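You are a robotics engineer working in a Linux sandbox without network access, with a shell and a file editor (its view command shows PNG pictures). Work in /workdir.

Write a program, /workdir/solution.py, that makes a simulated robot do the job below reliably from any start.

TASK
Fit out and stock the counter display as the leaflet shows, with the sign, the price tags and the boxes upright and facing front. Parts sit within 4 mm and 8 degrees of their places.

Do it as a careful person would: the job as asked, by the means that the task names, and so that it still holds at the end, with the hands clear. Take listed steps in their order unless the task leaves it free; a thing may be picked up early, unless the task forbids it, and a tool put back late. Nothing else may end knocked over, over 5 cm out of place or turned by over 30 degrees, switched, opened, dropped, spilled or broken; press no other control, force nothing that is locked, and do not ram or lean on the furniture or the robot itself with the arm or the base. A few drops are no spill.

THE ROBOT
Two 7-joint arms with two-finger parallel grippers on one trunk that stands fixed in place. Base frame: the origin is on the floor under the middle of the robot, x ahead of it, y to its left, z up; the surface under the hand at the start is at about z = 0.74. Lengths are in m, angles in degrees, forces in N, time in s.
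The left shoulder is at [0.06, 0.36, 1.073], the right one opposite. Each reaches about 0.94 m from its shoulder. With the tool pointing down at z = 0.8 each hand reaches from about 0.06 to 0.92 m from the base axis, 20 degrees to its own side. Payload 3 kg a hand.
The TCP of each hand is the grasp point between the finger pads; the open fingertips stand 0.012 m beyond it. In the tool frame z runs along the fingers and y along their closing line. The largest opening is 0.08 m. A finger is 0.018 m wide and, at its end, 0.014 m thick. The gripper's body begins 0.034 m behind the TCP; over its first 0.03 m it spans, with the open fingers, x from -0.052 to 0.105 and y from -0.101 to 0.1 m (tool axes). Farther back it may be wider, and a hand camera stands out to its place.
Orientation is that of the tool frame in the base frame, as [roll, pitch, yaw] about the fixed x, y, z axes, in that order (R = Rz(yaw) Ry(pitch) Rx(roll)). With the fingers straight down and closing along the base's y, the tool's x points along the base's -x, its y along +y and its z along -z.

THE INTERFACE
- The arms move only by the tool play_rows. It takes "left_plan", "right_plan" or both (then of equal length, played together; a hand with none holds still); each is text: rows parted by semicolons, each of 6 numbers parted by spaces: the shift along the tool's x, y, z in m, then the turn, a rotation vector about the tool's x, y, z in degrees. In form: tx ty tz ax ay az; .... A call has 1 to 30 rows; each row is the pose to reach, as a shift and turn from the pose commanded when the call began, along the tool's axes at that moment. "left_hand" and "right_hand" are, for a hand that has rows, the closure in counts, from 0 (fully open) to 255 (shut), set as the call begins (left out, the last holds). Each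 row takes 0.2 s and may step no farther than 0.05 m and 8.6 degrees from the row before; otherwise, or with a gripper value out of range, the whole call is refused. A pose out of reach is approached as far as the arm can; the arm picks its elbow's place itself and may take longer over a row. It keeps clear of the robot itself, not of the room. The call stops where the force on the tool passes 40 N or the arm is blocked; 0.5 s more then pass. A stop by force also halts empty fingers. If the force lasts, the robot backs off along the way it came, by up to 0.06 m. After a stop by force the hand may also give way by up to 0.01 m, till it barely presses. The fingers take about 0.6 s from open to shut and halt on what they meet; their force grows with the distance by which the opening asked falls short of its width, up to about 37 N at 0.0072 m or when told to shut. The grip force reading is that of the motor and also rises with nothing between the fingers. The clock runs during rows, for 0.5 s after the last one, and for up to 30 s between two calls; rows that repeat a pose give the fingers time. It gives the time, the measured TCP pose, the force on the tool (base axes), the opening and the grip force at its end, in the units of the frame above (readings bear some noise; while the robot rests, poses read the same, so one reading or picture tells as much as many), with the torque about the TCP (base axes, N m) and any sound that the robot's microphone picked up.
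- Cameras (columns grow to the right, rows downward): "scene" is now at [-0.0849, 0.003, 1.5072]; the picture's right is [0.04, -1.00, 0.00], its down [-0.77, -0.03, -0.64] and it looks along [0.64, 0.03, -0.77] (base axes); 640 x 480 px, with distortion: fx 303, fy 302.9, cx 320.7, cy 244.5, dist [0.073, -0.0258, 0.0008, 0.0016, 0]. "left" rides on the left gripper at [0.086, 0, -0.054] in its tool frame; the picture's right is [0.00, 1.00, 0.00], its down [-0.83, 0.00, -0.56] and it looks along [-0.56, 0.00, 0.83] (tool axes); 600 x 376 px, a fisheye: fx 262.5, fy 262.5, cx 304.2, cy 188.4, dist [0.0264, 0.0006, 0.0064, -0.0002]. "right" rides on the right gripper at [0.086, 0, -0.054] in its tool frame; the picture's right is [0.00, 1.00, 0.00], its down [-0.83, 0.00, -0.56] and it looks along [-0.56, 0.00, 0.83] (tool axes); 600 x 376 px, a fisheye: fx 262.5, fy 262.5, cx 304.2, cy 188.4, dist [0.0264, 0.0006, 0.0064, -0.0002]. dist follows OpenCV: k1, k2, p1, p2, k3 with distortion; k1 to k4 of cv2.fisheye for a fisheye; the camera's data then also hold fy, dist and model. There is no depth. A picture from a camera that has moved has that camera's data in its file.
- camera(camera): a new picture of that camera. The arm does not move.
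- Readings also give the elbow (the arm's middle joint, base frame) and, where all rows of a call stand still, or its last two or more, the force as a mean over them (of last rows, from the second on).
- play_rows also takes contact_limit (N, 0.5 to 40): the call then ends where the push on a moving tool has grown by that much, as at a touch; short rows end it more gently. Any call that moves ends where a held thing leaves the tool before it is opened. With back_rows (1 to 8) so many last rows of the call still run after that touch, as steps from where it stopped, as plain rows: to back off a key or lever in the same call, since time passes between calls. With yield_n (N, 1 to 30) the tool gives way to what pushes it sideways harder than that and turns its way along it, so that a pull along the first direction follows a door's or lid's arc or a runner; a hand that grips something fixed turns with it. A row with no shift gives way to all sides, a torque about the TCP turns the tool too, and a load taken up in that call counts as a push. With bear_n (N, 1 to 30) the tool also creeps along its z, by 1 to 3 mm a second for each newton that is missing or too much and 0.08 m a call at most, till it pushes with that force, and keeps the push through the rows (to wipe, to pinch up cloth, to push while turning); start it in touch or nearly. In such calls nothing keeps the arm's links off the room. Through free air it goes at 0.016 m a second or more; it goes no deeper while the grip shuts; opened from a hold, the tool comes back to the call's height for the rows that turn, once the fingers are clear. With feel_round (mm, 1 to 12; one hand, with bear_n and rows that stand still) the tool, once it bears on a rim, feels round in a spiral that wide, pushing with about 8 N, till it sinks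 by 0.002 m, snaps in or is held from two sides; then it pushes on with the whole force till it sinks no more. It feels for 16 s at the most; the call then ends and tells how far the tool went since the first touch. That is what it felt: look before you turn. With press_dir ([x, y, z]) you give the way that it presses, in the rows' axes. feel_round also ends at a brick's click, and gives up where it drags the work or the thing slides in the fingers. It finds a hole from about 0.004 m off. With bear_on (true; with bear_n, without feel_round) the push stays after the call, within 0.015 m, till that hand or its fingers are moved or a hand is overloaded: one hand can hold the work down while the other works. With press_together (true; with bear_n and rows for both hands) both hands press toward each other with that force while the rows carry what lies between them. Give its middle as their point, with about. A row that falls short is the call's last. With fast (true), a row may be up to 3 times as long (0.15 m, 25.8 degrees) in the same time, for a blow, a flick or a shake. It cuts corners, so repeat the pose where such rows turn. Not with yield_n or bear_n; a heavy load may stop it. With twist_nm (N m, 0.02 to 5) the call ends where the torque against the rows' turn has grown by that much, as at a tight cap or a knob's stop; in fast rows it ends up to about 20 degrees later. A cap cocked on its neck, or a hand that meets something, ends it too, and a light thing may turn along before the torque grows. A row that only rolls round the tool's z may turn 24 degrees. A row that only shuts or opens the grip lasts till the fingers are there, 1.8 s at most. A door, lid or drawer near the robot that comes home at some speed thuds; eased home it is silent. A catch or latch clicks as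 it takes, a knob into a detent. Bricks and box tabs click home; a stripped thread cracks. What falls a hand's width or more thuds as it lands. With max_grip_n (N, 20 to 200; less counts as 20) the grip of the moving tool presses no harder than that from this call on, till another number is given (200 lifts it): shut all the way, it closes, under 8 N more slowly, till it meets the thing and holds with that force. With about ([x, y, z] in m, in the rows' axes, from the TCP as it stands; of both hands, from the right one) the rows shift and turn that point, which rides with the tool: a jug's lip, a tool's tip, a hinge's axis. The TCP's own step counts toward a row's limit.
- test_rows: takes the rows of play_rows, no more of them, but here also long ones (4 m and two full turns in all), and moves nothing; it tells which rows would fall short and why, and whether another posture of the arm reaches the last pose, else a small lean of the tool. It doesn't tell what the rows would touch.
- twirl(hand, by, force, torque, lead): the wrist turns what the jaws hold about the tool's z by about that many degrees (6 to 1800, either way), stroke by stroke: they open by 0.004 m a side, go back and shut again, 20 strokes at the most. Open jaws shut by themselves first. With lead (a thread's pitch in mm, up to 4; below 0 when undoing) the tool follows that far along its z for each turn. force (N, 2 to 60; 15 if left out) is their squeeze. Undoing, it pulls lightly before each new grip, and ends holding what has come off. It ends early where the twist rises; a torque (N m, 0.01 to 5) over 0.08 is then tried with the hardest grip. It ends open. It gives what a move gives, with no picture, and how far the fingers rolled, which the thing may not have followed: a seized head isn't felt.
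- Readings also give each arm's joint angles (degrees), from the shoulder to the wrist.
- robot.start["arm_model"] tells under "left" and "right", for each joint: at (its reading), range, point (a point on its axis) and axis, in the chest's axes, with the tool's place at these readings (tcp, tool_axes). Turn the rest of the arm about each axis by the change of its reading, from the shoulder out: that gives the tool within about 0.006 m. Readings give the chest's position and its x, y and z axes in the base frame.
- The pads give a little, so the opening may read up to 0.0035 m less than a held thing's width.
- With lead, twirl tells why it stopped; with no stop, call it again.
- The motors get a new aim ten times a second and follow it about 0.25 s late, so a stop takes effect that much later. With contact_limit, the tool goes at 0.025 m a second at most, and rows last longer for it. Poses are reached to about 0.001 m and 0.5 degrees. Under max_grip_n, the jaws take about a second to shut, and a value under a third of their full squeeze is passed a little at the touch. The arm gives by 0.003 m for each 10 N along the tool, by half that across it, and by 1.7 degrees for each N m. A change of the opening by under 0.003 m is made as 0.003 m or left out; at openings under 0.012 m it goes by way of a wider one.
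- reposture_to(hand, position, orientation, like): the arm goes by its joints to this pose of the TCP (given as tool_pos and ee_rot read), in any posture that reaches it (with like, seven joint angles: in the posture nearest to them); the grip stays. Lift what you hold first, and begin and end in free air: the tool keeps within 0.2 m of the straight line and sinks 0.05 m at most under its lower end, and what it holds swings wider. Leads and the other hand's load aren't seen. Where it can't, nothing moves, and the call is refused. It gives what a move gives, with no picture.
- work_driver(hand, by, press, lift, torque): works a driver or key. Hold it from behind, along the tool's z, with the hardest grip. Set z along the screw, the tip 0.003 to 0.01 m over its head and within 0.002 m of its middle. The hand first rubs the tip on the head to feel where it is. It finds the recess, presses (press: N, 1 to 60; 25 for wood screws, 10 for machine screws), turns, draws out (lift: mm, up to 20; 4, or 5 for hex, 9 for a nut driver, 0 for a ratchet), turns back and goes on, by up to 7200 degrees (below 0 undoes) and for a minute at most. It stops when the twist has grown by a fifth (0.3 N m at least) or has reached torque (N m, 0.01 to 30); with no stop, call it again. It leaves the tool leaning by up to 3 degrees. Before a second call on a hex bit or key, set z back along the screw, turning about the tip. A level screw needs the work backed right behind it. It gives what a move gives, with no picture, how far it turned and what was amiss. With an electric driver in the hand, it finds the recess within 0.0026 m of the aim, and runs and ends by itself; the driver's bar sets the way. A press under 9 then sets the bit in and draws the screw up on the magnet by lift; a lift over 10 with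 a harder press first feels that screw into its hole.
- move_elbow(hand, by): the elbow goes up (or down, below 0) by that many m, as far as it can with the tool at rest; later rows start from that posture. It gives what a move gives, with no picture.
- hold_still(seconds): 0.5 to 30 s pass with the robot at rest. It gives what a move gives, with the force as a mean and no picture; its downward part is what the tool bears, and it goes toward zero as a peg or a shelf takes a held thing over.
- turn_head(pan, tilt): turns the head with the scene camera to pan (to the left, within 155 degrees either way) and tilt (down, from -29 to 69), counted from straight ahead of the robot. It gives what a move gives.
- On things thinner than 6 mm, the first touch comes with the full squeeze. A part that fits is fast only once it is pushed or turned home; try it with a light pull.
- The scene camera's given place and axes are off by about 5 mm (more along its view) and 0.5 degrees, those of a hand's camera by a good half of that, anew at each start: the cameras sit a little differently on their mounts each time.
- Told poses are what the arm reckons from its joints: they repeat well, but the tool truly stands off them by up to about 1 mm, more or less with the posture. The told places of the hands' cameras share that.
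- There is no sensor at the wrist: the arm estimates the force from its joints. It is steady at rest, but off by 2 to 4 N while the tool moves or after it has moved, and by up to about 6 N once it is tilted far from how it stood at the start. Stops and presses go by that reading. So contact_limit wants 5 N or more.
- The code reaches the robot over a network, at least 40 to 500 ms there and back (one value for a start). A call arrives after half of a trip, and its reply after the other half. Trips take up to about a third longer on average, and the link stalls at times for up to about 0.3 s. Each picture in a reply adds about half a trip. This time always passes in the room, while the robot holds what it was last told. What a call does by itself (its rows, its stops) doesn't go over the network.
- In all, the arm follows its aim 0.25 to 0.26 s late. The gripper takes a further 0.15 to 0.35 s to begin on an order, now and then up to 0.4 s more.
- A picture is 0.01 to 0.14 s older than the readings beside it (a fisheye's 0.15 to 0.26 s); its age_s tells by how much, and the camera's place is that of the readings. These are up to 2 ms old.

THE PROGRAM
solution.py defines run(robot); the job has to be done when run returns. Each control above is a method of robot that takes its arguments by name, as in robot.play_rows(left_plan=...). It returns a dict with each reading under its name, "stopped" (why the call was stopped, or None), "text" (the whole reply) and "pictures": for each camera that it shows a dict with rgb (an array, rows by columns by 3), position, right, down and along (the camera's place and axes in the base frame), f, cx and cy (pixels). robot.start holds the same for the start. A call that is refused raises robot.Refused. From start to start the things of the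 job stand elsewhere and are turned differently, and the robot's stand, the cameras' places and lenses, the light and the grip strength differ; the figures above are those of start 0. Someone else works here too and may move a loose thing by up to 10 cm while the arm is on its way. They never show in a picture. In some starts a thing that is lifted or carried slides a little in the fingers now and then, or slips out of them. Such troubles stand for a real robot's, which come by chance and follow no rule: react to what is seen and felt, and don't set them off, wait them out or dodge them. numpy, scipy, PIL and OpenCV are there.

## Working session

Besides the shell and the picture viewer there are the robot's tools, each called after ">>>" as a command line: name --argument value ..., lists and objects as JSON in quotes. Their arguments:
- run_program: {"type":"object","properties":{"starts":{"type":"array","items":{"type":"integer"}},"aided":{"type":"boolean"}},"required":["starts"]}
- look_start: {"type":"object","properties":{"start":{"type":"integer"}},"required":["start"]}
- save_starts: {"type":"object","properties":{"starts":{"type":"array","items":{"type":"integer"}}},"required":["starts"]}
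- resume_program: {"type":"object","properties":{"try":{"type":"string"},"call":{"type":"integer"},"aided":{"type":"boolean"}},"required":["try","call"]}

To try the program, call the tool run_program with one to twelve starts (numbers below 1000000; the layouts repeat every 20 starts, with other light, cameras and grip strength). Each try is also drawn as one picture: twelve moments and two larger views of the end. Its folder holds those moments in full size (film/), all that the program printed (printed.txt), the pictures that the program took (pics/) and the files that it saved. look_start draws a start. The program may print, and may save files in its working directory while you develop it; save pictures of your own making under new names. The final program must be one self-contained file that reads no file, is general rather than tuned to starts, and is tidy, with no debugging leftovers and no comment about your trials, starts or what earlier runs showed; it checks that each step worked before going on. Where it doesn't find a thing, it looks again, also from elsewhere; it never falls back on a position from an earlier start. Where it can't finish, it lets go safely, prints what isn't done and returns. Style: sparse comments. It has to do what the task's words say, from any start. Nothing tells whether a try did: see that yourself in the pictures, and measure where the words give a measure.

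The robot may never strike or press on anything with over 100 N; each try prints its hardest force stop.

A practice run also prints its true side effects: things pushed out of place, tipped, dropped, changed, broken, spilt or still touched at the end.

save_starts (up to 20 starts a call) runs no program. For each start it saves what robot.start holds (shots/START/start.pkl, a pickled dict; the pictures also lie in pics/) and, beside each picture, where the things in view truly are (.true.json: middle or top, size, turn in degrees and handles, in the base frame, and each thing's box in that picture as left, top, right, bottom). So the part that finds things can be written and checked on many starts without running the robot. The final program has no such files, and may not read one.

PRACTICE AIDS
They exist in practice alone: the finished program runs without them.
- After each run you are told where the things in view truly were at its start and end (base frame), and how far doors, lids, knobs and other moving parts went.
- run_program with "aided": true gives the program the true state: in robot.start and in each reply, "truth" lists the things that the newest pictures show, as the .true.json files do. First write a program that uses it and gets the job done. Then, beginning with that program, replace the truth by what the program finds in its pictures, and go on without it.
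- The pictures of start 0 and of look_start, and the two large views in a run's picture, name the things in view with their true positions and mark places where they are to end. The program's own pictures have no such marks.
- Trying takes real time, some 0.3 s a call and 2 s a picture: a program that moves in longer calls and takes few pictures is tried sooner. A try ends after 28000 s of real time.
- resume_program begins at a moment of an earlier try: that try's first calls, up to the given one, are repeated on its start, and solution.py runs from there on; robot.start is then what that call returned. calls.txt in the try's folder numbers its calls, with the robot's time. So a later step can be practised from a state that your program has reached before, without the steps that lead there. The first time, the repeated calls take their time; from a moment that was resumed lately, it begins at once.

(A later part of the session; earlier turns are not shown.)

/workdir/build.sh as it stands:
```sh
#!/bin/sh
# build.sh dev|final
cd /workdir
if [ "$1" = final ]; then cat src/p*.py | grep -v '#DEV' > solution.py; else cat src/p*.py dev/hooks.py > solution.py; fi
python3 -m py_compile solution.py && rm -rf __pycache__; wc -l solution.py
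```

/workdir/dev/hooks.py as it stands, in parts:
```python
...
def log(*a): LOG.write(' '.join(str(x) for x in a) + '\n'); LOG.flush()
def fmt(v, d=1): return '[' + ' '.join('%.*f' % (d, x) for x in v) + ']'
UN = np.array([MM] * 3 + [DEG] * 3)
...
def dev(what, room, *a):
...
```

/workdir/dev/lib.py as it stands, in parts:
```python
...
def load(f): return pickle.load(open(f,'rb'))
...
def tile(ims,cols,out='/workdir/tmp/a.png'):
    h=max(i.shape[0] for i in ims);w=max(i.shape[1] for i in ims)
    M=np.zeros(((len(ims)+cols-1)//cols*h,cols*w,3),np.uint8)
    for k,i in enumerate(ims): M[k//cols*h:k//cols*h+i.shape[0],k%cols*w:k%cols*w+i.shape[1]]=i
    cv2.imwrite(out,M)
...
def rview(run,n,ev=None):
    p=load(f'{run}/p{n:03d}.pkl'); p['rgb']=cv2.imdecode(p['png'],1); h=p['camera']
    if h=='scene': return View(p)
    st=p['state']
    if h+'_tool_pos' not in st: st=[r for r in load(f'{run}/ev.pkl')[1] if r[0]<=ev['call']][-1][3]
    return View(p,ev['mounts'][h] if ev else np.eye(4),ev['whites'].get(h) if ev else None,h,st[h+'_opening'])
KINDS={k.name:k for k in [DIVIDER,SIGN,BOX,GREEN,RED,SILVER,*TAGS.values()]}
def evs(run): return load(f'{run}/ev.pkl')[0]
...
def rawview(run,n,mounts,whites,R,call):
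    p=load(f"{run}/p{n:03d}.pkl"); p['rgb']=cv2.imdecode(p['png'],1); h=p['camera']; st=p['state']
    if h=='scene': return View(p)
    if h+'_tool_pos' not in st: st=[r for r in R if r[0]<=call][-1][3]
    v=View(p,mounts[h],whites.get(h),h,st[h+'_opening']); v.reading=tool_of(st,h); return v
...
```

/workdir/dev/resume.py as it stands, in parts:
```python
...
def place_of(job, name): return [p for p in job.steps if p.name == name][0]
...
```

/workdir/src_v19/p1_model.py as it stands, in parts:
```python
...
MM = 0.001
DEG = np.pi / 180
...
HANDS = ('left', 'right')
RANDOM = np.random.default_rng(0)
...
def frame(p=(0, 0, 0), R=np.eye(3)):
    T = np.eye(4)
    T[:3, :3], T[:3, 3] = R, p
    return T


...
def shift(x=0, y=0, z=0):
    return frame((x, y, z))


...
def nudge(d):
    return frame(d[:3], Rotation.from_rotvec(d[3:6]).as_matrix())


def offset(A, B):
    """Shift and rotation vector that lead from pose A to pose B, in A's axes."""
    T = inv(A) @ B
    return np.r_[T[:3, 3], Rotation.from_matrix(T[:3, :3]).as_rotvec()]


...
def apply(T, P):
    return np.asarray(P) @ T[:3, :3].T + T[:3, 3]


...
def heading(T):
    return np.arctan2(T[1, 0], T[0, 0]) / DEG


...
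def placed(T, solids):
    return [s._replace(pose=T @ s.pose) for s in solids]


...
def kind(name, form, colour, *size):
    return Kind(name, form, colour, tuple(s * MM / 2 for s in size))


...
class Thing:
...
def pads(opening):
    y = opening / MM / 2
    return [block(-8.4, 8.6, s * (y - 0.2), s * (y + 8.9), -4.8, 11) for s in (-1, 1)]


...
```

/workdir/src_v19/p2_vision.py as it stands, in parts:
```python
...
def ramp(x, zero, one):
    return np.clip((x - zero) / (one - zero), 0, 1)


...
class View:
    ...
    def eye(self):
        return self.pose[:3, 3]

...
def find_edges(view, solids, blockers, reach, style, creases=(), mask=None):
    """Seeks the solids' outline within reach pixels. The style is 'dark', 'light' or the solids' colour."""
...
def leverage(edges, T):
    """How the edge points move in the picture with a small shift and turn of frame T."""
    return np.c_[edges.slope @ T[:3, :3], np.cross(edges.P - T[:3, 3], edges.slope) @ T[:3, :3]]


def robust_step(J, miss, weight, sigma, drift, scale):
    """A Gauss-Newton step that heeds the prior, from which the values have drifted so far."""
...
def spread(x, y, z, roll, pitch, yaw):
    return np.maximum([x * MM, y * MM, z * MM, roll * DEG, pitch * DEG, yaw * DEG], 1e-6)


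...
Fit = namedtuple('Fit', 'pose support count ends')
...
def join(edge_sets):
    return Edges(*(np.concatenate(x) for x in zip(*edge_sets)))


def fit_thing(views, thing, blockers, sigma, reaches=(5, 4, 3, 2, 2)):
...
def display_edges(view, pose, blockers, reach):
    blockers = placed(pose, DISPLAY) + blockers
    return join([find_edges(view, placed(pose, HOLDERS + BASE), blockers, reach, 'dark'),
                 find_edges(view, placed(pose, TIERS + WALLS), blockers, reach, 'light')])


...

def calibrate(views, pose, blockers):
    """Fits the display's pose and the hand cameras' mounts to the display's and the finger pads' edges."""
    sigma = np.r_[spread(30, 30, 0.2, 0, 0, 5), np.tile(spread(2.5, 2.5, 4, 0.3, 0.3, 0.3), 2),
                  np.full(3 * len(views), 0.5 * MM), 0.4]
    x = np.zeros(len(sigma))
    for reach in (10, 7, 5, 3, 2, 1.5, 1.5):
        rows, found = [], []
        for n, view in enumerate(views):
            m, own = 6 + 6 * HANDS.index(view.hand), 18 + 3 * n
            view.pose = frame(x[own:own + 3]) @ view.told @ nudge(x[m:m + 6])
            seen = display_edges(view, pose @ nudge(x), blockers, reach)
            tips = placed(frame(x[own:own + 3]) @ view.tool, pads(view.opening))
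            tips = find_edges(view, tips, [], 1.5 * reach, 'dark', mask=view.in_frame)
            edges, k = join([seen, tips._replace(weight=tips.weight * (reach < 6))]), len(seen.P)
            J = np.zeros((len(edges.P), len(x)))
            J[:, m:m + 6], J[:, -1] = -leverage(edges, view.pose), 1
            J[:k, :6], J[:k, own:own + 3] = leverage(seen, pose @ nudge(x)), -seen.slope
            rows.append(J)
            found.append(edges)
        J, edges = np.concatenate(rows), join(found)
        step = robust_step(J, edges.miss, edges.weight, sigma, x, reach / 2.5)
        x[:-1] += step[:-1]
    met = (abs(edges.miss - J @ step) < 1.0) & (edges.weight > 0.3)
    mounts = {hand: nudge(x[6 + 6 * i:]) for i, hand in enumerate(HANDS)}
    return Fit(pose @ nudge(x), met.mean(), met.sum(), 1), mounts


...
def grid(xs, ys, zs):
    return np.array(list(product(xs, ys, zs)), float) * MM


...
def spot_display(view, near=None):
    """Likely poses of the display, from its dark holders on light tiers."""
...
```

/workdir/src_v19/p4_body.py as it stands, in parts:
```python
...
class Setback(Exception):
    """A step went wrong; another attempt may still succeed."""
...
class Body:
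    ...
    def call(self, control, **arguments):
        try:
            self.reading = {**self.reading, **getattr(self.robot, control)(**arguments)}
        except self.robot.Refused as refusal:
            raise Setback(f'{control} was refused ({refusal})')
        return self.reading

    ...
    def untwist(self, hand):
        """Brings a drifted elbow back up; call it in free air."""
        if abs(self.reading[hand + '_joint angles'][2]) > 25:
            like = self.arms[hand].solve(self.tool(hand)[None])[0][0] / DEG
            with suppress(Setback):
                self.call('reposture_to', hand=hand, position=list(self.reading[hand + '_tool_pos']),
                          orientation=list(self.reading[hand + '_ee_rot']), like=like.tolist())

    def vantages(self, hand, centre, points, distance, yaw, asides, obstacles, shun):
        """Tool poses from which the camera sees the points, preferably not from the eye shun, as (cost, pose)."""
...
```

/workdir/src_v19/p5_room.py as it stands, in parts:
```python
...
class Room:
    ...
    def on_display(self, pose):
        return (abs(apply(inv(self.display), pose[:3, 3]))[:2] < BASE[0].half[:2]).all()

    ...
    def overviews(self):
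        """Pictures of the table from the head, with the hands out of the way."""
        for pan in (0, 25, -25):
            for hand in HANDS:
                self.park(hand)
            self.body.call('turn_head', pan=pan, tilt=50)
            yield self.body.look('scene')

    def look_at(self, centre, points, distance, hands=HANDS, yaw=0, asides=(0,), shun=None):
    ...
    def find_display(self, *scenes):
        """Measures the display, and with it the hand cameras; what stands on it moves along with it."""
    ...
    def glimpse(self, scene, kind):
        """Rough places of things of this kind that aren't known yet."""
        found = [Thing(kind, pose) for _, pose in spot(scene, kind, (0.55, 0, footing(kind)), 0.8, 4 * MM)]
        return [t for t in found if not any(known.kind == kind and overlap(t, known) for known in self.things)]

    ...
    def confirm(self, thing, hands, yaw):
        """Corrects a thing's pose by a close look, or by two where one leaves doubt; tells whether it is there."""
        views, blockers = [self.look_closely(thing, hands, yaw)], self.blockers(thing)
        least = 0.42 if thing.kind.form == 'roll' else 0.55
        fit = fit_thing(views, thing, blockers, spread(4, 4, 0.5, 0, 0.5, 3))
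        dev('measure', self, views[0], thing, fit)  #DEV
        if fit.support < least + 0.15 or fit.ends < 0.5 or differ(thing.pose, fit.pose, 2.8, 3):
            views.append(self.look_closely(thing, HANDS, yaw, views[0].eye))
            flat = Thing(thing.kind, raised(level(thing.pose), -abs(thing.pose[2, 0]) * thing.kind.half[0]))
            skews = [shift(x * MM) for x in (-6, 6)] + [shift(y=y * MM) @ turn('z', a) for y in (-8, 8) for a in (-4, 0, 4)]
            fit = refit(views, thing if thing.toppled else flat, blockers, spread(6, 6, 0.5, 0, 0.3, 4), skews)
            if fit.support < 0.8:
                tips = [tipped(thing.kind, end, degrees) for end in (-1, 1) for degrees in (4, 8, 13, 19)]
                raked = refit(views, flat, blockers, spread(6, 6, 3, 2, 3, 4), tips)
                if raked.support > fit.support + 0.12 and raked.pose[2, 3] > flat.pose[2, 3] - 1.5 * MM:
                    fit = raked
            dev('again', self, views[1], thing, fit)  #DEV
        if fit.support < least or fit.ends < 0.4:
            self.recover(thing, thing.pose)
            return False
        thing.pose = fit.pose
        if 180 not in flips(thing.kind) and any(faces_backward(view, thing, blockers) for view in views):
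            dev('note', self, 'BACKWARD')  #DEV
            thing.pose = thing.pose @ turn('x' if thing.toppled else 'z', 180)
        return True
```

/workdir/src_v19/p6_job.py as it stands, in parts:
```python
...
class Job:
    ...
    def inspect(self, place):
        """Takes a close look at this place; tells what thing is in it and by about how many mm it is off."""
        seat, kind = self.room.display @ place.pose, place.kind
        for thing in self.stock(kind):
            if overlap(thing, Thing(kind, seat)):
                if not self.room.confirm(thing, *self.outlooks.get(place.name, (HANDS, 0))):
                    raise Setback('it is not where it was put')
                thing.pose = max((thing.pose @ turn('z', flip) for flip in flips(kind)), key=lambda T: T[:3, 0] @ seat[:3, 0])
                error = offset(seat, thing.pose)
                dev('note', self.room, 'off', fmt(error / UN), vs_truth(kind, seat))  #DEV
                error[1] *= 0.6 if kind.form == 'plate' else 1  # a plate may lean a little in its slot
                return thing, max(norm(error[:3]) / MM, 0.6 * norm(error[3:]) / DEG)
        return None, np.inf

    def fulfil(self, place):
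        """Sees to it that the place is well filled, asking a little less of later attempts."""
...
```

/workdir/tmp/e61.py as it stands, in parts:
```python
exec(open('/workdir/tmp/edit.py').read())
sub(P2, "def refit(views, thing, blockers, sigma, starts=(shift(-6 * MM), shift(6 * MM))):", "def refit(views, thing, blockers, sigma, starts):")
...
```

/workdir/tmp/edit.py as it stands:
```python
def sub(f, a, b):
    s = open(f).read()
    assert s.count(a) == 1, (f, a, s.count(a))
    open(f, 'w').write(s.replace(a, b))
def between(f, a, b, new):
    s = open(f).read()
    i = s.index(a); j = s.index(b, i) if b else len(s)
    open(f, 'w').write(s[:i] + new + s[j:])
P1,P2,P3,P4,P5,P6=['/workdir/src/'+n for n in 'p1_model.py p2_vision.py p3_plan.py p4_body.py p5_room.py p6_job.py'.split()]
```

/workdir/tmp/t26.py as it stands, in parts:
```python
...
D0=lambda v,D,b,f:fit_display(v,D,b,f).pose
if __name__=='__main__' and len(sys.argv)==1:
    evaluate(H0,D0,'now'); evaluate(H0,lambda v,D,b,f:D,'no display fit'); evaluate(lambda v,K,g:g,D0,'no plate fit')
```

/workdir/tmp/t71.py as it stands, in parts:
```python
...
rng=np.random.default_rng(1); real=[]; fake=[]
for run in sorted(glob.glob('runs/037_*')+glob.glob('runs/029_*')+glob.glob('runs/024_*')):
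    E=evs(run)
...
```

View /workdir/tmp/a.png

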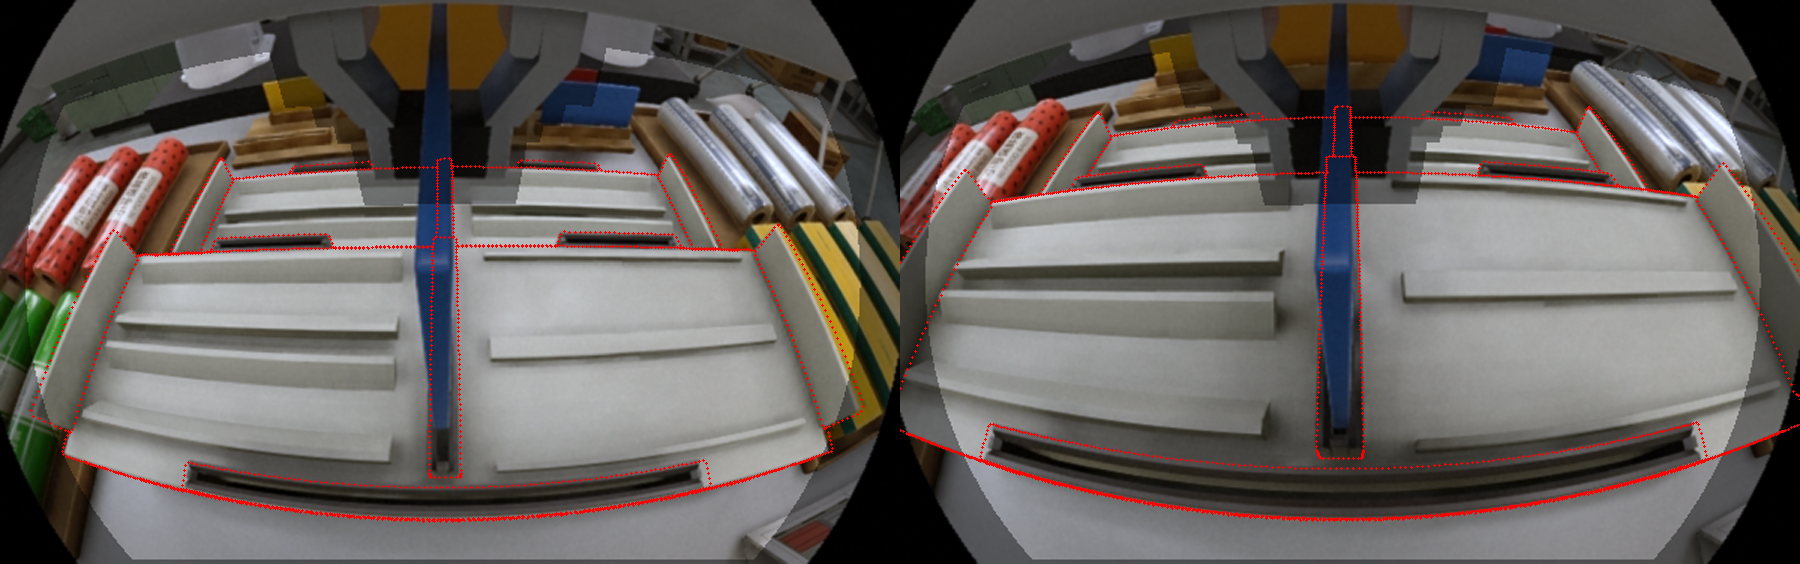

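```bash
cd /workdir && python3 - <<'EOF'
exec(open('/workdir/tmp/edit.py').read())
sub(P4,"""like=like.tolist())
""","""like=like.tolist())
                self.call('hold_still', seconds=1)  # the arm still sways, and pictures lag behind
""")
sub(P5,"""        if fit.support < least or fit.ends < 0.4:
            self.recover""","""        singly = (fit_thing([view], Thing(thing.kind, fit.pose), blockers, spread(1, 1, 0.3, 0, 0, 0), (3, 2, 2)) for view in views)
        if not any(f.support > least and f.ends > 0.45 for f in chain([fit], singly)):
            self.recover""")
sub(P6,"""                error[1] *= 0.6 if kind.form == 'plate' else 1  # a plate may lean a little in its slot
""","""                if kind.form == 'plate':  # it has some play in its slot
                    error[:2] -= error[:2].clip(-1.5 * MM, 1.5 * MM)
""")
EOF
cat > tmp/t73.py <<'EOF'
exec(open('/workdir/dev/lib.py').read())
for run in sorted(glob.glob('runs/037_*')):
    E=evs(run); n=len(glob.glob(run+'/p*.pkl')); v=rview(run,n)
    D=E[-1]['display']
    print(run[-3:],[(round(float(s),2),round(norm((p-D)[:2,3])/MM),round((heading(p)-heading(D)+180)%360-180)) for s,p in spot_display(v)[:3]])
EOF
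python3 tmp/t73.py
```

```text
112 [(0.39, 29, 0), (0.36, 69, -159), (0.33, 113, -177)]
113 [(0.35, 68, -159), (0.35, 114, -174), (0.34, 28, 180)]
114 [(0.39, 75, -176), (0.34, 16, -176), (0.32, 56, -158)]
115 [(0.37, 17, 178), (0.34, 35, -164), (0.34, 53, -161)]
116 [(0.39, 4, -1), (0.34, 41, -160), (0.33, 84, -175)]
117 [(0.33, 20, 180), (0.32, 109, 180), (0.32, 590, -45)]
118 [(0.36, 66, -160), (0.33, 109, -175), (0.33, 53, 179)]
119 [(0.38, 92, -179), (0.34, 19, -176), (0.32, 55, -161)]
120 [(0.62, 17, 1), (0.41, 157, 1), (0.34, 186, 13)]
123 [(0.36, 60, -162), (0.35, 87, -177), (0.31, 14, 0)]
127 [(0.34, 165, 94), (0.33, 244, -92), (0.32, 279, 88)]
128 [(0.33, 182, 179), (0.32, 135, 143), (0.31, 150, 122)]
```

```bash
cd /workdir && python3 - <<'EOF'
exec(open('/workdir/dev/lib.py').read())
n=0; moved=[]
for run in sorted(glob.glob('runs/*')):
    if not os.path.exists(run+'/ev.pkl'): continue
    try: E,R=load(run+'/ev.pkl')
    except Exception as x: continue
    D=[t['centre'] for e in E for t in (e.get('truth') or []) if t['name']=='counter display']
    if len(D)>20:
        n+=1; d=np.ptp(np.array(D),axis=0).max()
        if d>0.0015: moved.append((run,d))
print(n,moved)
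EOF
grep -l "display is not where" runs/*/printed.txt; python3 -c "
import json;d=json.load(open('/workdir/shots/117/pics/000_scene.true.json'));print(str(d)[:900])"
```

```text
92 []
runs/012_start59/printed.txt
runs/037_start117/printed.txt
{'time_s': 0.0, 'things': [{'name': 'counter display', 'centre': [0.59, 0.028, 0.797], 'size': [0.444, 0.307, 0.115], 'yaw': -93.0, 'tilt': 0, 'foot_top_z': [0.74, 0.855], 'box': [245, 184, 383, 276]}, {'name': 'white price tag', 'centre': [0.311, -0.03, 0.779], 'size': [0.072, 0.003, 0.058], 'yaw': -90.0, 'tilt': 0, 'foot_top_z': [0.75, 0.808], 'box': [321, 295, 346, 303]}, {'name': 'red price tag', 'centre': [0.312, 0.19, 0.779], 'size': [0.072, 0.003, 0.058], 'yaw': -90.0, 'tilt': 0, 'foot_top_z': [0.75, 0.808], 'box': [243, 291, 271, 301]}, {'name': 'yellow price tag', 'centre': [0.31, -0.14, 0.779], 'size': [0.072, 0.003, 0.058], 'yaw': -90.0, 'tilt': 0, 'foot_top_z': [0.75, 0.808], 'box': [357, 295, 385, 305]}, {'name': 'green price tag', 'centre': [0.311, 0.08, 0.779], 'size': [0.072, 0.003, 0.058], 'yaw': -90.0, 'tilt': 0, 'foot_top_z': [0.75, 0.808], 'box': [282, 293, 308, 302]}
```

```bash
cd /workdir && python3 - <<'EOF'
exec(open('/workdir/tmp/edit.py').read())
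between(P5,"    def find_display(","    def glimpse(",'''    def find_display(self, *scenes):
        """Measures the display, and with it the hand cameras; what stands on it moves along with it."""
        known = [] if self.display is None else [self.display]
        riders = [(t, inv(pose) @ t.pose) for pose in known for t in self.things if self.on_display(t.pose)]
        points = grid((-220, -110, 0, 110, 220), (-150, 0, 150), [120])

        def assume(pose):
            self.display = pose
            for thing, seat in riders:
                thing.pose = pose @ seat

        spotted = (pose for scene in chain(scenes, self.overviews()) for _, pose in spot_display(scene)[:2])
        for rough in chain(known, spotted):
            assume(rough)
            views = [self.look_at(apply(rough, (0, 0, 0.05)), apply(rough, points), 0.31, [hand], side * yaw)
                     for hand, side in zip(HANDS, (1, -1)) for yaw in (20, -45, -110)]
            if not any(rough is pose for pose in known):
                for _, pose in spot_display(views[1], rough)[:1]:
                    assume(pose)
            fit, mounts = calibrate(views, self.display, [t.solid for t in self.things])
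            dev('calibrated', self, fit)  #DEV
            if fit.support > 0.5:
                assume(fit.pose)
                self.body.mounts = mounts
                self.body.whites = {h: np.median([v.white for v in views if v.hand == h], 0) for h in HANDS}
                return
        raise Setback('the display was not found')

''')
EOF
grep -n "^silver roll, top" -A1 runs/037_start117/log.txt | cut -c1-100
cat > tmp/x3.py <<'EOF'
def test(job, s, spy):
    body, room = job.body, job.room
    old = dict(body.mounts); log(fmt(room.display[:3, 3] / MM), body.whites)
    room.find_display()
    log(body.whites)
    for h in HANDS: log(h, fmt(offset(np.eye(4), old[h]) / UN, 2), fmt(offset(np.eye(4), body.mounts[h]) / UN, 2))
    job.fulfil(place_of(job, 'silver roll, top'))
EOF
python3 dev/resume.py tmp/x3.py 037_start117:692
```

```text
276:silver roll, top: l c3.8 s-23 cam-1 ln0 rl14 rel[-7 9] t=1357
277-   #692 reposture_to right [-45.8, -34.8, 0.8, 140.1, 0.7, 74.6, -45.5]
1822 solution.py
```

>>> resume_program --try "037_start117" --call 692 --aided true

```text
start 117: the program ran to its end; ended at 1476 s after 58 calls; force stops 0; side effects: none; picture: runs/040_start117/film.png
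truly, at the start (base frame, m): counter display middle [0.59, 0.028, 0.797], turned -93.0 degrees; white price tag middle [0.311, -0.03, 0.779], turned -90.0 degrees; red price tag middle [0.312, 0.19, 0.779], turned -90.0 degrees; yellow price tag middle [0.31, -0.14, 0.779], turned -90.0 degrees; green price tag middle [0.311, 0.08, 0.779], turned -90.0 degrees; shelf divider middle [0.37, 0.2, 0.784], turned -90.0 degrees; shelf divider middle [0.368, -0.15, 0.784], turned -90.0 degrees; header sign middle [0.369, 0.025, 0.825], turned -90.0 degrees; mini cling film roll middle [0.422, 0.351, 0.767], turned 5.0 degrees; mini cling film roll middle [0.417, 0.439, 0.767], turned 1.0 degrees; mini cling film roll middle [0.412, 0.527, 0.767], turned 4.0 degrees; mini cling film box middle [0.648, 0.343, 0.766], turned 4.0 degrees; mini cling film box middle [0.643, 0.418, 0.766], turned 2.0 degrees; mini cling film box middle [0.639, 0.493, 0.766], turned 4.0 degrees; mini cling film box middle [0.635, 0.568, 0.766], turned 2.0 degrees; snack bag roll middle [0.463, -0.305, 0.767], turned 178.0 degrees
truly, at the end (base frame, m): counter display middle [0.59, 0.028, 0.797], turned -93.0 degrees; white price tag middle [0.449, 0.147, 0.777], turned -93.0 degrees; red price tag middle [0.438, -0.077, 0.777], turned -93.0 degrees; yellow price tag middle [0.597, 0.141, 0.838], turned -93.0 degrees; green price tag middle [0.586, -0.084, 0.838], turned -93.0 degrees; shelf divider middle [0.517, 0.031, 0.798], turned -3.0 degrees; shelf divider middle [0.665, 0.024, 0.859], turned 177.0 degrees; header sign middle [0.737, 0.02, 0.9], turned -93.0 degrees; mini cling film roll middle [0.554, 0.144, 0.787], turned -93.0 degrees; mini cling film roll middle [0.49, 0.144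, 0.787], turned 87.0 degrees; mini cling film roll middle [0.522, 0.145, 0.821], turned -93.0 degrees; mini cling film box middle [0.64, 0.138, 0.892], turned -92.0 degrees; mini cling film box middle [0.639, 0.137, 0.847], turned -93.0 degrees; mini cling film box middle [0.701, 0.134, 0.892], turned -93.0 degrees; snack bag roll middle [0.543, -0.087, 0.787], turned -93.0 degrees; snack bag roll middle [0.479, -0.08, 0.787], turned 87.0 degrees
```

```bash
cd /workdir && cut -c1-200 runs/$(ls runs | tail -1)/log.txt; ./build.sh dev
```

```text
[589.8 27.4 739.7] {'left': array([188.98366606, 183.62453532, 161.05382417]), 'right': array([184.05803571, 174.25225225, 149.88339921])}
   #2 reposture_to left [8.0, 1.1, 27.6, 111.8, -0.4, 67.1, 30.9]
   #3 hold_still right [-45.8, -34.8, 0.7, 140.2, 0.6, 74.6, -45.5]
   #8 reposture_to left [25.6, 10.6, -0.1, 99.5, 0.2, 70.2, -84.6]
   #9 hold_still right [-45.8, -34.8, 0.7, 140.2, 0.6, 74.6, -45.5]
   #13 reposture_to right [39.3, 7.0, 0.3, 104.2, 0.0, 68.8, 34.7]
   #14 hold_still right [39.3, 7.1, 0.4, 104.1, 0.0, 68.8, 34.7]
  calibrated p6 #19 0.63 [589.3 28.1 739.7] -92.9 ([0.59, 0.028, 0.797], -93.0)
{'left': array([188.98366606, 183.62453532, 161.05382417]), 'right': array([184.05803571, 174.25225225, 149.88339921])}
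left [0.95 0.47 -2.67 -0.05 -0.15 -0.22] [1.30 0.57 -2.82 0.07 -0.27 -0.06]
right [-1.63 3.55 3.38 -0.23 0.53 0.12] [5.27 4.04 -0.54 -0.23 -0.35 -0.11]
silver roll, top: l c3.5 s-23 cam-1 ln0 rl14 rel[-6 6] t=1406
  pre p7 #23 sup0.99 [-1.6 0.1 0.1 -0.0 -0.2 -0.3] e1.00 true[0.1 -0.2 0.1] y-0 t90
  near p8 #29 sup0.85 [2.3 0.3 -0.0 0.0 0.0 0.1] e0.16 true[-2.2 -0.5 0.1] y-0 t90
  pre p9 #32 sup0.99 [0.1 -0.0 0.0 -0.0 -0.1 0.0] e1.00 true[0.0 -0.2 0.1] y-0 t90
  near p10 #38 sup0.96 [-0.3 0.2 -0.1 0.0 0.0 0.0] e1.00 true[0.3 -0.4 0.1] y-0 t90
  gripped p11 #44 op45.6 F[-0.1 -1.0 1.3] true[0.0 -0.7 0.2] y-0 t90 d[0.0 -0.0 0.0 0.0 -0.0 0.0]
  slide p12 #46 m0.98 [0.0 0.0 0.0]
  watch p12 #46 op45.6 F[0.5 -1.2 -0.6] true[0.3 -0.4 0.2] y-0 t90 d[0.0 -0.0 0.0 0.0 -0.0 0.0]
  slide p13 #49 m0.91 [0.0 0.0 0.0]
  watch p13 #49 op45.6 F[0.1 0.6 -1.7] true[0.3 0.4 0.4] y0 t73 d[0.0 -0.0 0.0 0.0 -0.0 0.0]
  sight p13 #49 sup0.50/299 [-0.4 -0.1 -0.0 0.2]
  down p13 #53 short1.0 F[-0.6 -0.4 -1.4]  q[30 16 -9 146 -22 5 -50]
  post p14 #58 sup0.70 [-1.2 0.5 -0.0 0.0 -0.0 0.1] e0.82 true[0.4 -0.6 0.3] y-0 t84
  note p14 #58 off [-1.2 0.6 -0.0 -0.0 -0.0 0.1] true[-0.8 -0.0 0.3] y-0 t84
1822 solution.py
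```

```bash
cd /workdir && cat > tmp/t74.py <<'EOF'
exec(open('/workdir/dev/lib.py').read())
UN=np.array([MM]*3+[DEG]*3)
def report(run,e,mounts,first):
    E,R=load(run+'/ev.pkl'); s=run[-12:]
    for k,h in enumerate(HANDS):
        ds,ps=[],[]
        for n in range(first+3*k,first+3*k+3):
            v=rawview(run,n,mounts,e['whites'],R,3)
            ed=find_edges(v,placed(v.tool,pads(v.opening)),[],3,'dark',mask=v.in_frame); ps.append(((abs(ed.miss)<1.2)&(ed.weight>.3)).mean())
            ed=display_edges(v,e['fit'][0],[Thing(KINDS[kk],p).solid for kk,p in e['things']],2); ds.append(((abs(ed.miss)<1.2)&(ed.weight>.3)).mean())
        s+=' | %s pad %.2f dis %.2f'%((offset(np.eye(4),mounts[h])/UN).round(1),np.mean(ps),np.mean(ds))
    print(s)
for run in sorted(glob.glob('runs/037_*')+glob.glob('runs/029_*')+glob.glob('runs/040_*')):
    E=evs(run)
    for i,e in enumerate(E):
        if e['what']=='calibrated': report(run,e,E[i+1]['mounts'],e['pic']-5)
EOF
python3 tmp/t74.py
```

```text
029_start100 | [ 2.5  1.  -3.6  0.1  0.3 -0.2] pad 0.65 dis 0.79 | [ 2.  -1.4  3.5  0.3  0.4  0.1] pad 0.68 dis 0.86
029_start101 | [-1.  -2.6 -1.5  0.5  0.3  0. ] pad 0.65 dis 0.81 | [ 1.6 -0.5 -3.   0.3 -0.2  0.1] pad 0.69 dis 0.76
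029_start102 | [ 2.4  1.  -0.5 -0.   0.2  0.1] pad 0.68 dis 0.75 | [ 0.1 -1.6  3.2 -0.4  0.1 -0. ] pad 0.68 dis 0.74
029_start103 | [1.1 4.  0.  0.1 0.2 0.1] pad 0.70 dis 0.77 | [-0.7 -1.7 -0.8 -0.   0.3 -0. ] pad 0.68 dis 0.75
029_start104 | [-0.4 -0.7 -1.1 -0.1  0.4  0. ] pad 0.64 dis 0.69 | [-3.8  0.8 -0.6 -0.1 -0.2 -0.1] pad 0.71 dis 0.71
029_start105 | [-3.2  3.8  3.3  0.1  0.1 -0. ] pad 0.69 dis 0.69 | [-0.7  1.6  1.2 -0.1 -0.2 -0.2] pad 0.69 dis 0.78
029_start106 | [-1.  -0.1 -0.4  0.  -0.1 -0.2] pad 0.67 dis 0.71 | [-0.6  0.4  1.9 -0.1 -0.1  0. ] pad 0.67 dis 0.63
029_start107 | [ 2.  -2.4 -1.8  0.1  0.4 -0.1] pad 0.70 dis 0.69 | [ 1.   0.8  0.3 -0.2 -0.4 -0. ] pad 0.24 dis 0.66
029_start108 | [1.5 1.1 0.7 0.1 0.1 0. ] pad 0.70 dis 0.76 | [-1.   0.   2.4  0.  -0.1 -0.3] pad 0.68 dis 0.69
029_start109 | [ 0.2  1.5 -3.7 -0.2  0.2 -0.1] pad 0.66 dis 0.82 | [-1.5 -0.3  2.6 -0.1  0.3 -0. ] pad 0.70 dis 0.84
029_start110 | [ 4.3  0.2 -6.8  0.   0.1  0.2] pad 0.69 dis 0.81 | [ 0.5 -0.9  6.   0.2  0.7 -0.3] pad 0.71 dis 0.77
029_start111 | [ 0.9 -4.9 -4.9  0.1  0.1  0.1] pad 0.70 dis 0.83 | [ 1.3 -2.2 -1.   0.1  0.3 -0. ] pad 0.69 dis 0.77
037_start112 | [-0.3  1.4 -5.6 -0.1  0.3 -0.2] pad 0.68 dis 0.81 | [ 1.  -1.1  1.4  0.2  0.1  0.3] pad 0.67 dis 0.76
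037_start113 | [-1.7  2.4 -0.6 -0.   0.4  0.1] pad 0.70 dis 0.72 | [-0.4  0.8  3.6  0.   0.3 -0.1] pad 0.67 dis 0.82
037_start114 | [ 0.5 -0.9  0.4 -0.2  0.3 -0.1] pad 0.67 dis 0.83 | [ 0.3  2.4  1.1 -0.1 -0.1 -0.1] pad 0.70 dis 0.86
037_start115 | [-0.8  0.5 -0.7 -0.3  0.1 -0.2] pad 0.68 dis 0.75 | [ 0.8  0.2  4.2 -0.   0.1  0.3] pad 0.67 dis 0.69
037_start116 | [-0.3 -0.3  1.2  0.1 -0.  -0.1] pad 0.70 dis 0.82 | [ 3.3 -1.1  0.9 -0.2  0.2  0.2] pad 0.67 dis 0.80
037_start117 | [ 1.1  0.5 -2.7 -0.  -0.2 -0.2] pad 0.70 dis 0.81 | [-1.6  3.5  3.4 -0.2  0.5  0.2] pad 0.68 dis 0.78
037_start117 | [ 1.   0.5 -2.7 -0.1 -0.1 -0.2] pad 0.71 dis 0.80 | [-1.6  3.5  3.4 -0.2  0.5  0.1] pad 0.68 dis 0.79
037_start118 | [ 1.4  0.1 -2.1  0.2  0.3  0.1] pad 0.68 dis 0.74 | [ 0.8  1.2 -2.2  0.1  0.  -0.1] pad 0.66 dis 0.65
037_start119 | [-0.3 -0.9 -1.2  0.   0.  -0.2] pad 0.65 dis 0.82 | [ 2.6 -1.  -3.4 -0.2  0.1  0.1] pad 0.69 dis 0.78
037_start120 | [-1.   1.7 -6.4 -0.2 -0.1  0.1] pad 0.69 dis 0.75 | [ 0.7 -0.3 -2.9 -0.2  0.4  0. ] pad 0.70 dis 0.69
037_start123 | [ 2.9 -0.7  1.5 -0.2 -0.1 -0. ] pad 0.67 dis 0.80 | [-2.4 -4.3  2.6 -0.1  0.4  0.1] pad 0.70 dis 0.74
037_start127 | [-1.4  0.9  0.   0.3  0.  -0.2] pad 0.69 dis 0.77 | [-0.9  4.1  3.5 -0.2  0.4 -0.2] pad 0.70 dis 0.69
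037_start128 | [-1.4 -0.3  0.3 -0.2 -0.3 -0.1] pad 0.71 dis 0.80 | [-2.1 -0.8  0.4 -0.1  0.3  0. ] pad 0.70 dis 0.75
040_start117 | [ 1.3  0.6 -2.8  0.1 -0.3 -0.1] pad 0.68 dis 0.74 | [ 5.3  4.  -0.5 -0.2 -0.3 -0.1] pad 0.11 dis 0.64
```

```bash
cd /workdir && cat > tmp/t75.py <<'EOF'
exec(open('/workdir/dev/lib.py').read())
UN=np.array([MM]*3+[DEG]*3)
def pad_edges(view, tool, reach):
    return find_edges(view, placed(tool, pads(view.opening)), [], reach, 'dark', mask=view.in_frame)
def rough_mount(views):
    def score(d):
        total = 0
        for view in views:
            view.pose = view.told @ shift(*d)
            edges = pad_edges(view, view.tool, 4)
            total += (edges.weight * ramp(abs(edges.miss), 4, 0)).mean()
        return total
    return max(RANDOM.normal(size=(150, 3)) * spread(3, 3, 4, 0, 0, 0)[:3], key=score)
def calibrate2(views, pose, blockers):
    sigma = np.r_[spread(30, 30, 0.2, 0, 0, 5), np.tile(spread(2.5, 2.5, 4, 0.3, 0.3, 0.3), 2),
                  np.full(3 * len(views), 0.5 * MM), 0.4]
    x = np.zeros(len(sigma))
    for i, hand in enumerate(HANDS):
        x[6 + 6 * i:9 + 6 * i] = rough_mount([view for view in views if view.hand == hand])
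    x0=x.copy()
    for reach in (10, 7, 5, 3, 2, 1.5, 1.5):
        rows, found = [], []
        for n, view in enumerate(views):
            m, own = 6 + 6 * HANDS.index(view.hand), 18 + 3 * n
            view.pose = frame(x[own:own + 3]) @ view.told @ nudge(x[m:m + 6])
            seen = display_edges(view, pose @ nudge(x), blockers, reach)
            edges, k = join([seen, pad_edges(view, frame(x[own:own + 3]) @ view.tool, min(1.5 * reach, 5))]), len(seen.P)
            J = np.zeros((len(edges.P), len(x)))
            J[:, m:m + 6], J[:, -1] = -leverage(edges, view.pose), 1
            J[:k, :6], J[:k, own:own + 3] = leverage(seen, pose @ nudge(x)), -seen.slope
            rows.append(J)
            found.append(edges)
        J, edges = np.concatenate(rows), join(found)
        step = robust_step(J, edges.miss, edges.weight, sigma, x, reach / 2.5)
        x[:-1] += step[:-1]
    met = (abs(edges.miss - J @ step) < 1.0) & (edges.weight > 0.3)
    mounts = {hand: nudge(x[6 + 6 * i:]) for i, hand in enumerate(HANDS)}
    return Fit(pose @ nudge(x), met.mean(), met.sum(), 1), mounts, x0
rng=np.random.default_rng(0)
if __name__=='__main__':
  for run in sorted(glob.glob('runs/037_*')+glob.glob('runs/029_*')+glob.glob('runs/040_*'))[int(sys.argv[1])::2]:
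    E,R=load(run+'/ev.pkl'); e=E[0]; mounts=E[1]['mounts']
    vs=[rawview(run,n,{h:np.eye(4) for h in HANDS},e['whites'],R,3) for n in range(e['pic']-5,e['pic']+1)]
    bl=[Thing(KINDS[k],p).solid for k,p in e['things']]
    t0=time.time(); f,m,x0=calibrate2(vs,e['display'],bl); s='%s %.2f>%.2f %.1fs'%(run[-3:],e['fit'][1],f.support,time.time()-t0)
    for i,h in enumerate(HANDS): s+=' | init%s d%s'%(((x0[6+6*i:9+6*i]-m[h][:3,3])/MM).round(1),(offset(mounts[h],m[h])/UN).round(1)[:5])
    # with a fresh, larger mount error
    told=[v.told for v in vs]; d={h:shift(*(rng.normal(size=3)*[2.6,2.6,4.2]*MM)) for h in HANDS}
    for v in vs: v.told=v.told@frame(m[v.hand][:3,3])@inv(d[v.hand])
    for fn in (calibrate,calibrate2):
        r=fn(vs,e['display'],bl); s+=' '+str([round(norm((r[1][h]-d[h])[:3,3])/MM,1) for h in HANDS]).replace('np.float64','')
    print(s)
EOF
python3 tmp/t75.py 0 > tmp/o0.txt & python3 tmp/t75.py 1 > tmp/o1.txt; wait; cat tmp/o0.txt tmp/o1.txt
```

```text
100 0.80>0.80 3.1s | init[ 0.2 -0.7  0.6] d[-0. -0.  0.  0.  0.] | init[ 0.5 -0.8  1.1] d[-0. -0. -0. -0.  0.] [(0.1), (0.1)] [(0.0), (0.0)]
102 0.74>0.74 3.5s | init[ 0.5 -1.  -0.2] d[ 0. -0. -0. -0. -0.] | init[ 0.3 -1.4 -0.7] d[ 0.  0.  0.  0. -0.] [(0.0), (0.0)] [(0.0), (0.0)]
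104 0.70>0.71 4.5s | init[-0.  -1.2 -1.6] d[-0. -0. -0. -0.  0.] | init[ 0.5 -2.3 -0.4] d[-0.  0.  0.  0.  0.] [(0.1), (0.0)] [(0.1), (0.0)]
106 0.73>0.73 5.9s | init[ 0.1  0.7 -0.3] d[-0.  0.  0.  0.  0.] | init[-0.5 -1.2 -1.7] d[ 0.  0.  0.  0. -0.] [(0.1), (0.1)] [(0.1), (0.1)]
108 0.72>0.72 4.8s | init[-0.  -1.6 -0.9] d[ 0.  0.  0.  0. -0.] | init[ 0.2 -0.7  1. ] d[ 0.  0. -0.  0. -0.] [(0.0), (0.0)] [(0.0), (0.0)]
110 0.76>0.76 5.5s | init[-1.1 -0.   2.2] d[ 0.  0. -0.  0. -0.] | init[ 0.8 -1.4 -0.8] d[ 0. -0. -0. -0. -0.] [(0.1), (0.0)] [(0.1), (0.0)]
112 0.76>0.76 4.6s | init[ 0.4 -1.  -1.6] d[-0. -0. -0. -0. -0.] | init[ 0.3 -0.4  0.5] d[-0. -0. -0.  0. -0.] [(0.0), (0.0)] [(0.0), (0.0)]
114 0.82>0.82 2.7s | init[0.  1.  0.1] d[-0. -0. -0. -0.  0.] | init[-0.2 -1.6 -0.2] d[ 0. -0. -0.  0. -0.] [(0.1), (0.0)] [(0.1), (0.0)]
116 0.79>0.79 3.0s | init[-0.2 -1.9 -0.9] d[-0.  0. -0.  0.  0.] | init[0.9 0.4 0. ] d[-0. -0. -0. -0.  0.] [(0.0), (0.1)] [(0.0), (0.1)]
118 0.68>0.68 4.4s | init[ 0.4 -1.3  1.6] d[-0. -0. -0. -0.  0.] | init[ 0.4 -1.5  0.7] d[ 0.  0.  0.  0. -0.] [(0.1), (0.1)] [(0.1), (0.1)]
120 0.73>0.72 3.0s | init[0.2 0.9 0.4] d[-0. -0. -0. -0.  0.] | init[ 0.1 -0.4 -0.1] d[ 0. -0. -0. -0. -0.] [(0.0), (0.0)] [(0.0), (0.0)]
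127 0.74>0.73 3.9s | init[-0.1  0.   0.5] d[-0.  0. -0.  0.  0.] | init[ 1.   0.3 -1.8] d[-0.  0. -0.  0.  0.] [(0.2), (0.0)] [(0.1), (0.0)]
117 0.63>0.70 2.3s | init[ 1.  -0.2  2.8] d[-0.3 -0.   0.  -0.   0.1] | init[ 1.5 -1.7 -1.4] d[-6.9 -0.3  3.8  0.1  0.9] [(4.8), (7.8)] [(0.0), (0.0)]
101 0.76>0.76 3.2s | init[0.5 0.8 1.8] d[-0. -0. -0. -0.  0.] | init[-0.2  1.   0.4] d[-0.  0.  0. -0.  0.] [(0.4), (0.1)] [(0.4), (0.1)]
103 0.75>0.75 3.7s | init[0.  0.6 0.8] d[-0.  0.  0.  0.  0.] | init[ 0.3 -2.6 -1.4] d[-0.  0.  0.  0.  0.] [(0.0), (0.0)] [(0.0), (0.0)]
105 0.72>0.71 4.1s | init[ 1. -2.  0.] d[ 0. -0. -0. -0. -0.] | init[-0.1  0.4  0. ] d[ 0. -0. -0. -0. -0.] [(0.1), (0.1)] [(0.1), (0.1)]
107 0.64>0.70 5.8s | init[ 0.8 -0.1 -0.1] d[-0.1  0.  -0.1 -0.   0.1] | init[-0.7 -0.4 -0.9] d[-1.6  1.2  2.4  0.2  0.1] [(0.1), (0.1)] [(0.1), (0.1)]
109 0.80>0.80 4.0s | init[ 0.5 -1.5 -0.3] d[-0. -0. -0. -0.  0.] | init[ 0.7 -0.4  0.8] d[-0. -0.  0.  0.  0.] [(0.0), (0.0)] [(0.0), (0.0)]
111 0.78>0.78 4.4s | init[0.7 1.1 0.8] d[-0. -0. -0. -0.  0.] | init[0.6 0.6 0.1] d[ 0.  0. -0.  0. -0.] [(0.1), (0.1)] [(0.1), (0.1)]
113 0.75>0.75 3.5s | init[0.4 0.7 0.4] d[-0.  0. -0.  0.  0.] | init[ 0.7 -1.1 -0.4] d[ 0. -0. -0. -0. -0.] [(0.0), (0.1)] [(0.0), (0.1)]
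115 0.72>0.72 2.6s | init[ 0.3 -0.2 -0. ] d[ 0. -0.  0. -0. -0.] | init[-0.4 -1.5  0.3] d[-0.  0.  0.  0.  0.] [(0.0), (0.0)] [(0.0), (0.1)]
117 0.78>0.78 3.8s | init[-0.6 -1.9 -0.7] d[-0. -0.  0. -0. -0.] | init[ 1.7 -1.9 -0.6] d[ 0.  0.  0.  0. -0.] [(0.0), (0.0)] [(0.0), (0.0)]
119 0.77>0.77 4.4s | init[-0.  -2.3 -1. ] d[ 0.  0. -0.  0. -0.] | init[0.4 2.3 0.9] d[ 0. -0. -0.  0. -0.] [(0.1), (0.1)] [(0.1), (0.1)]
123 0.75>0.75 4.3s | init[-0.1 -0.7 -0.3] d[ 0. -0. -0. -0. -0.] | init[ 0.3 -0.2 -0.5] d[ 0.  0. -0. -0. -0.] [(0.0), (0.1)] [(0.0), (0.1)]
128 0.75>0.76 3.7s | init[-0.6 -1.2 -1.4] d[-0.  0. -0. -0.  0.] | init[ 0.7  0.4 -0.3] d[ 0. -0.  0. -0. -0.] [(0.1), (0.0)] [(0.1), (0.0)]
```

```bash
cd /workdir && python3 - <<'EOF'
exec(open('/workdir/tmp/edit.py').read())
sub(P2,'''def calibrate(views, pose, blockers):
''','''def pad_edges(view, tool, reach):
    return find_edges(view, placed(tool, pads(view.opening)), [], reach, 'dark', mask=view.in_frame)


def rough_mount(views):
    """About how far a hand camera is shifted on its mount, judged by the finger pads alone."""
    def match(view, d):
        view.pose = view.told @ frame(d)
        edges = pad_edges(view, view.tool, 4)
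        return np.mean(edges.weight * ramp(abs(edges.miss), 4, 0))
    return max(RANDOM.normal(size=(200, 3)) * [3, 3, 4] * MM, key=lambda d: sum(match(view, d) for view in views))


def calibrate(views, pose, blockers):
''')
sub(P2,'''    x = np.zeros(len(sigma))
    for reach in (10,''','''    x = np.zeros(len(sigma))
    x[6:9], x[12:15] = (rough_mount([view for view in views if view.hand == hand]) for hand in HANDS)
    for reach in (10,''')
between(P2,"            tips = placed(frame(x[own","            J = np.zeros((len(edges.P), len(x)))","""            tips = pad_edges(view, frame(x[own:own + 3]) @ view.tool, min(1.5 * reach, 5))
            edges, k = join([seen, tips]), len(seen.P)
""")
EOF
./build.sh dev; cp -r src src_v20; cat dev/anom.py; du -sh runs; df -h /workdir | tail -1
```

```text
1835 solution.py
import sys,re,glob
import numpy as np
last=''
def vec(s): return np.array([float(x) for x in s.split()])
for run in sorted(sum([glob.glob('/workdir/runs/'+a) for a in sys.argv[1:]],[])):
    print('==',run.split('/')[-1]); head=cur=''
    for l in open(run+'/log.txt'):
        l=l.rstrip(); bad=False
        if not l.startswith(' '):
            if re.match(r'[a-z ,]+: [lr] c',l): head=cur=l; continue
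            bad=True
        if 'reposture' in l or 'hold_still' in l or ' STOP ' in l and 'held thing' in l or 'SETBACK stopped' in l or l.startswith('real'): continue
        w=l.split()[0] if l.split() else ''
        m=re.search(r'true\[([^\]]*)\] y(\S+) t(\S+)',l)
        if m and w in('pre','post','gripped','watch'):
            e=vec(m.group(1))
            if norm:=np.linalg.norm(e):
                if 'roll' in cur: bad|= (abs(e[0])>4 or abs(e[1])>3 or abs(e[2])>3) and norm<25
                else: bad|=abs(e).max()>2.9 or abs(float(m.group(2)))>2 or (float(m.group(3))>2 and w!='watch')
        if w in('pre','post'):
            m=re.search(r'sup(\S+) \[([^\]]*)\]',l); e=vec(m.group(2))
            bad|=float(m.group(1))<0.5 or abs(e[:3]).max()>(5 if w=='pre' else 4) or abs(e[3:]).max()>2.5
        if w in('shown',): bad=True
        if w=='again':
            m=re.search(r'sup(\S+) \[([^\]]*)\]',l); e=vec(m.group(2)); bad|=float(m.group(1))<0.55 or abs(e[:3]).max()>4.5 or abs(e[3:]).max()>2.5
        if w=='near':
            m=re.search(r'sup(\S+) \[([^\]]*)\] e(\S+)',l); e=vec(m.group(2)); bad|=float(m.group(1))<0.42 or float(m.group(3))<0.3 or np.linalg.norm(e[:3])>4
        if w=='slide':
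            m=re.search(r' m(\S+) \[([^\]]*)\]',l); bad|=abs(vec(m.group(2))).max()>3 and float(m.group(1))>0.6
        if w=='watch': bad|=abs(vec(re.search(r' d\[([^\]]*)\]',l).group(1))).max()>3.5
        if w=='sight': bad|=float(re.search(r'sup([\d.]+)',l).group(1))<0.4
        if w=='down': bad|=float(re.search(r'short(\S+)',l).group(1))>4.5
        if w=='note' and ' off ' in l: bad=np.linalg.norm(vec(re.search(r'off \[([^\]]*)',l).group(1))[:3])>2.8
        elif w in('note',) or 'STOP' in l or 'REFUSED' in l or w.startswith('#'): bad=True
        if bad:
            if head: print(head); head=''
            l=l.replace('; the commanded pose is now the measured one','')
            if l[l.find('#'):]!=last[last.find('#'):]: print(l[:150])
            last=l
8.8G	runs
/dev/vda        252G   11G   71G  13% /
```

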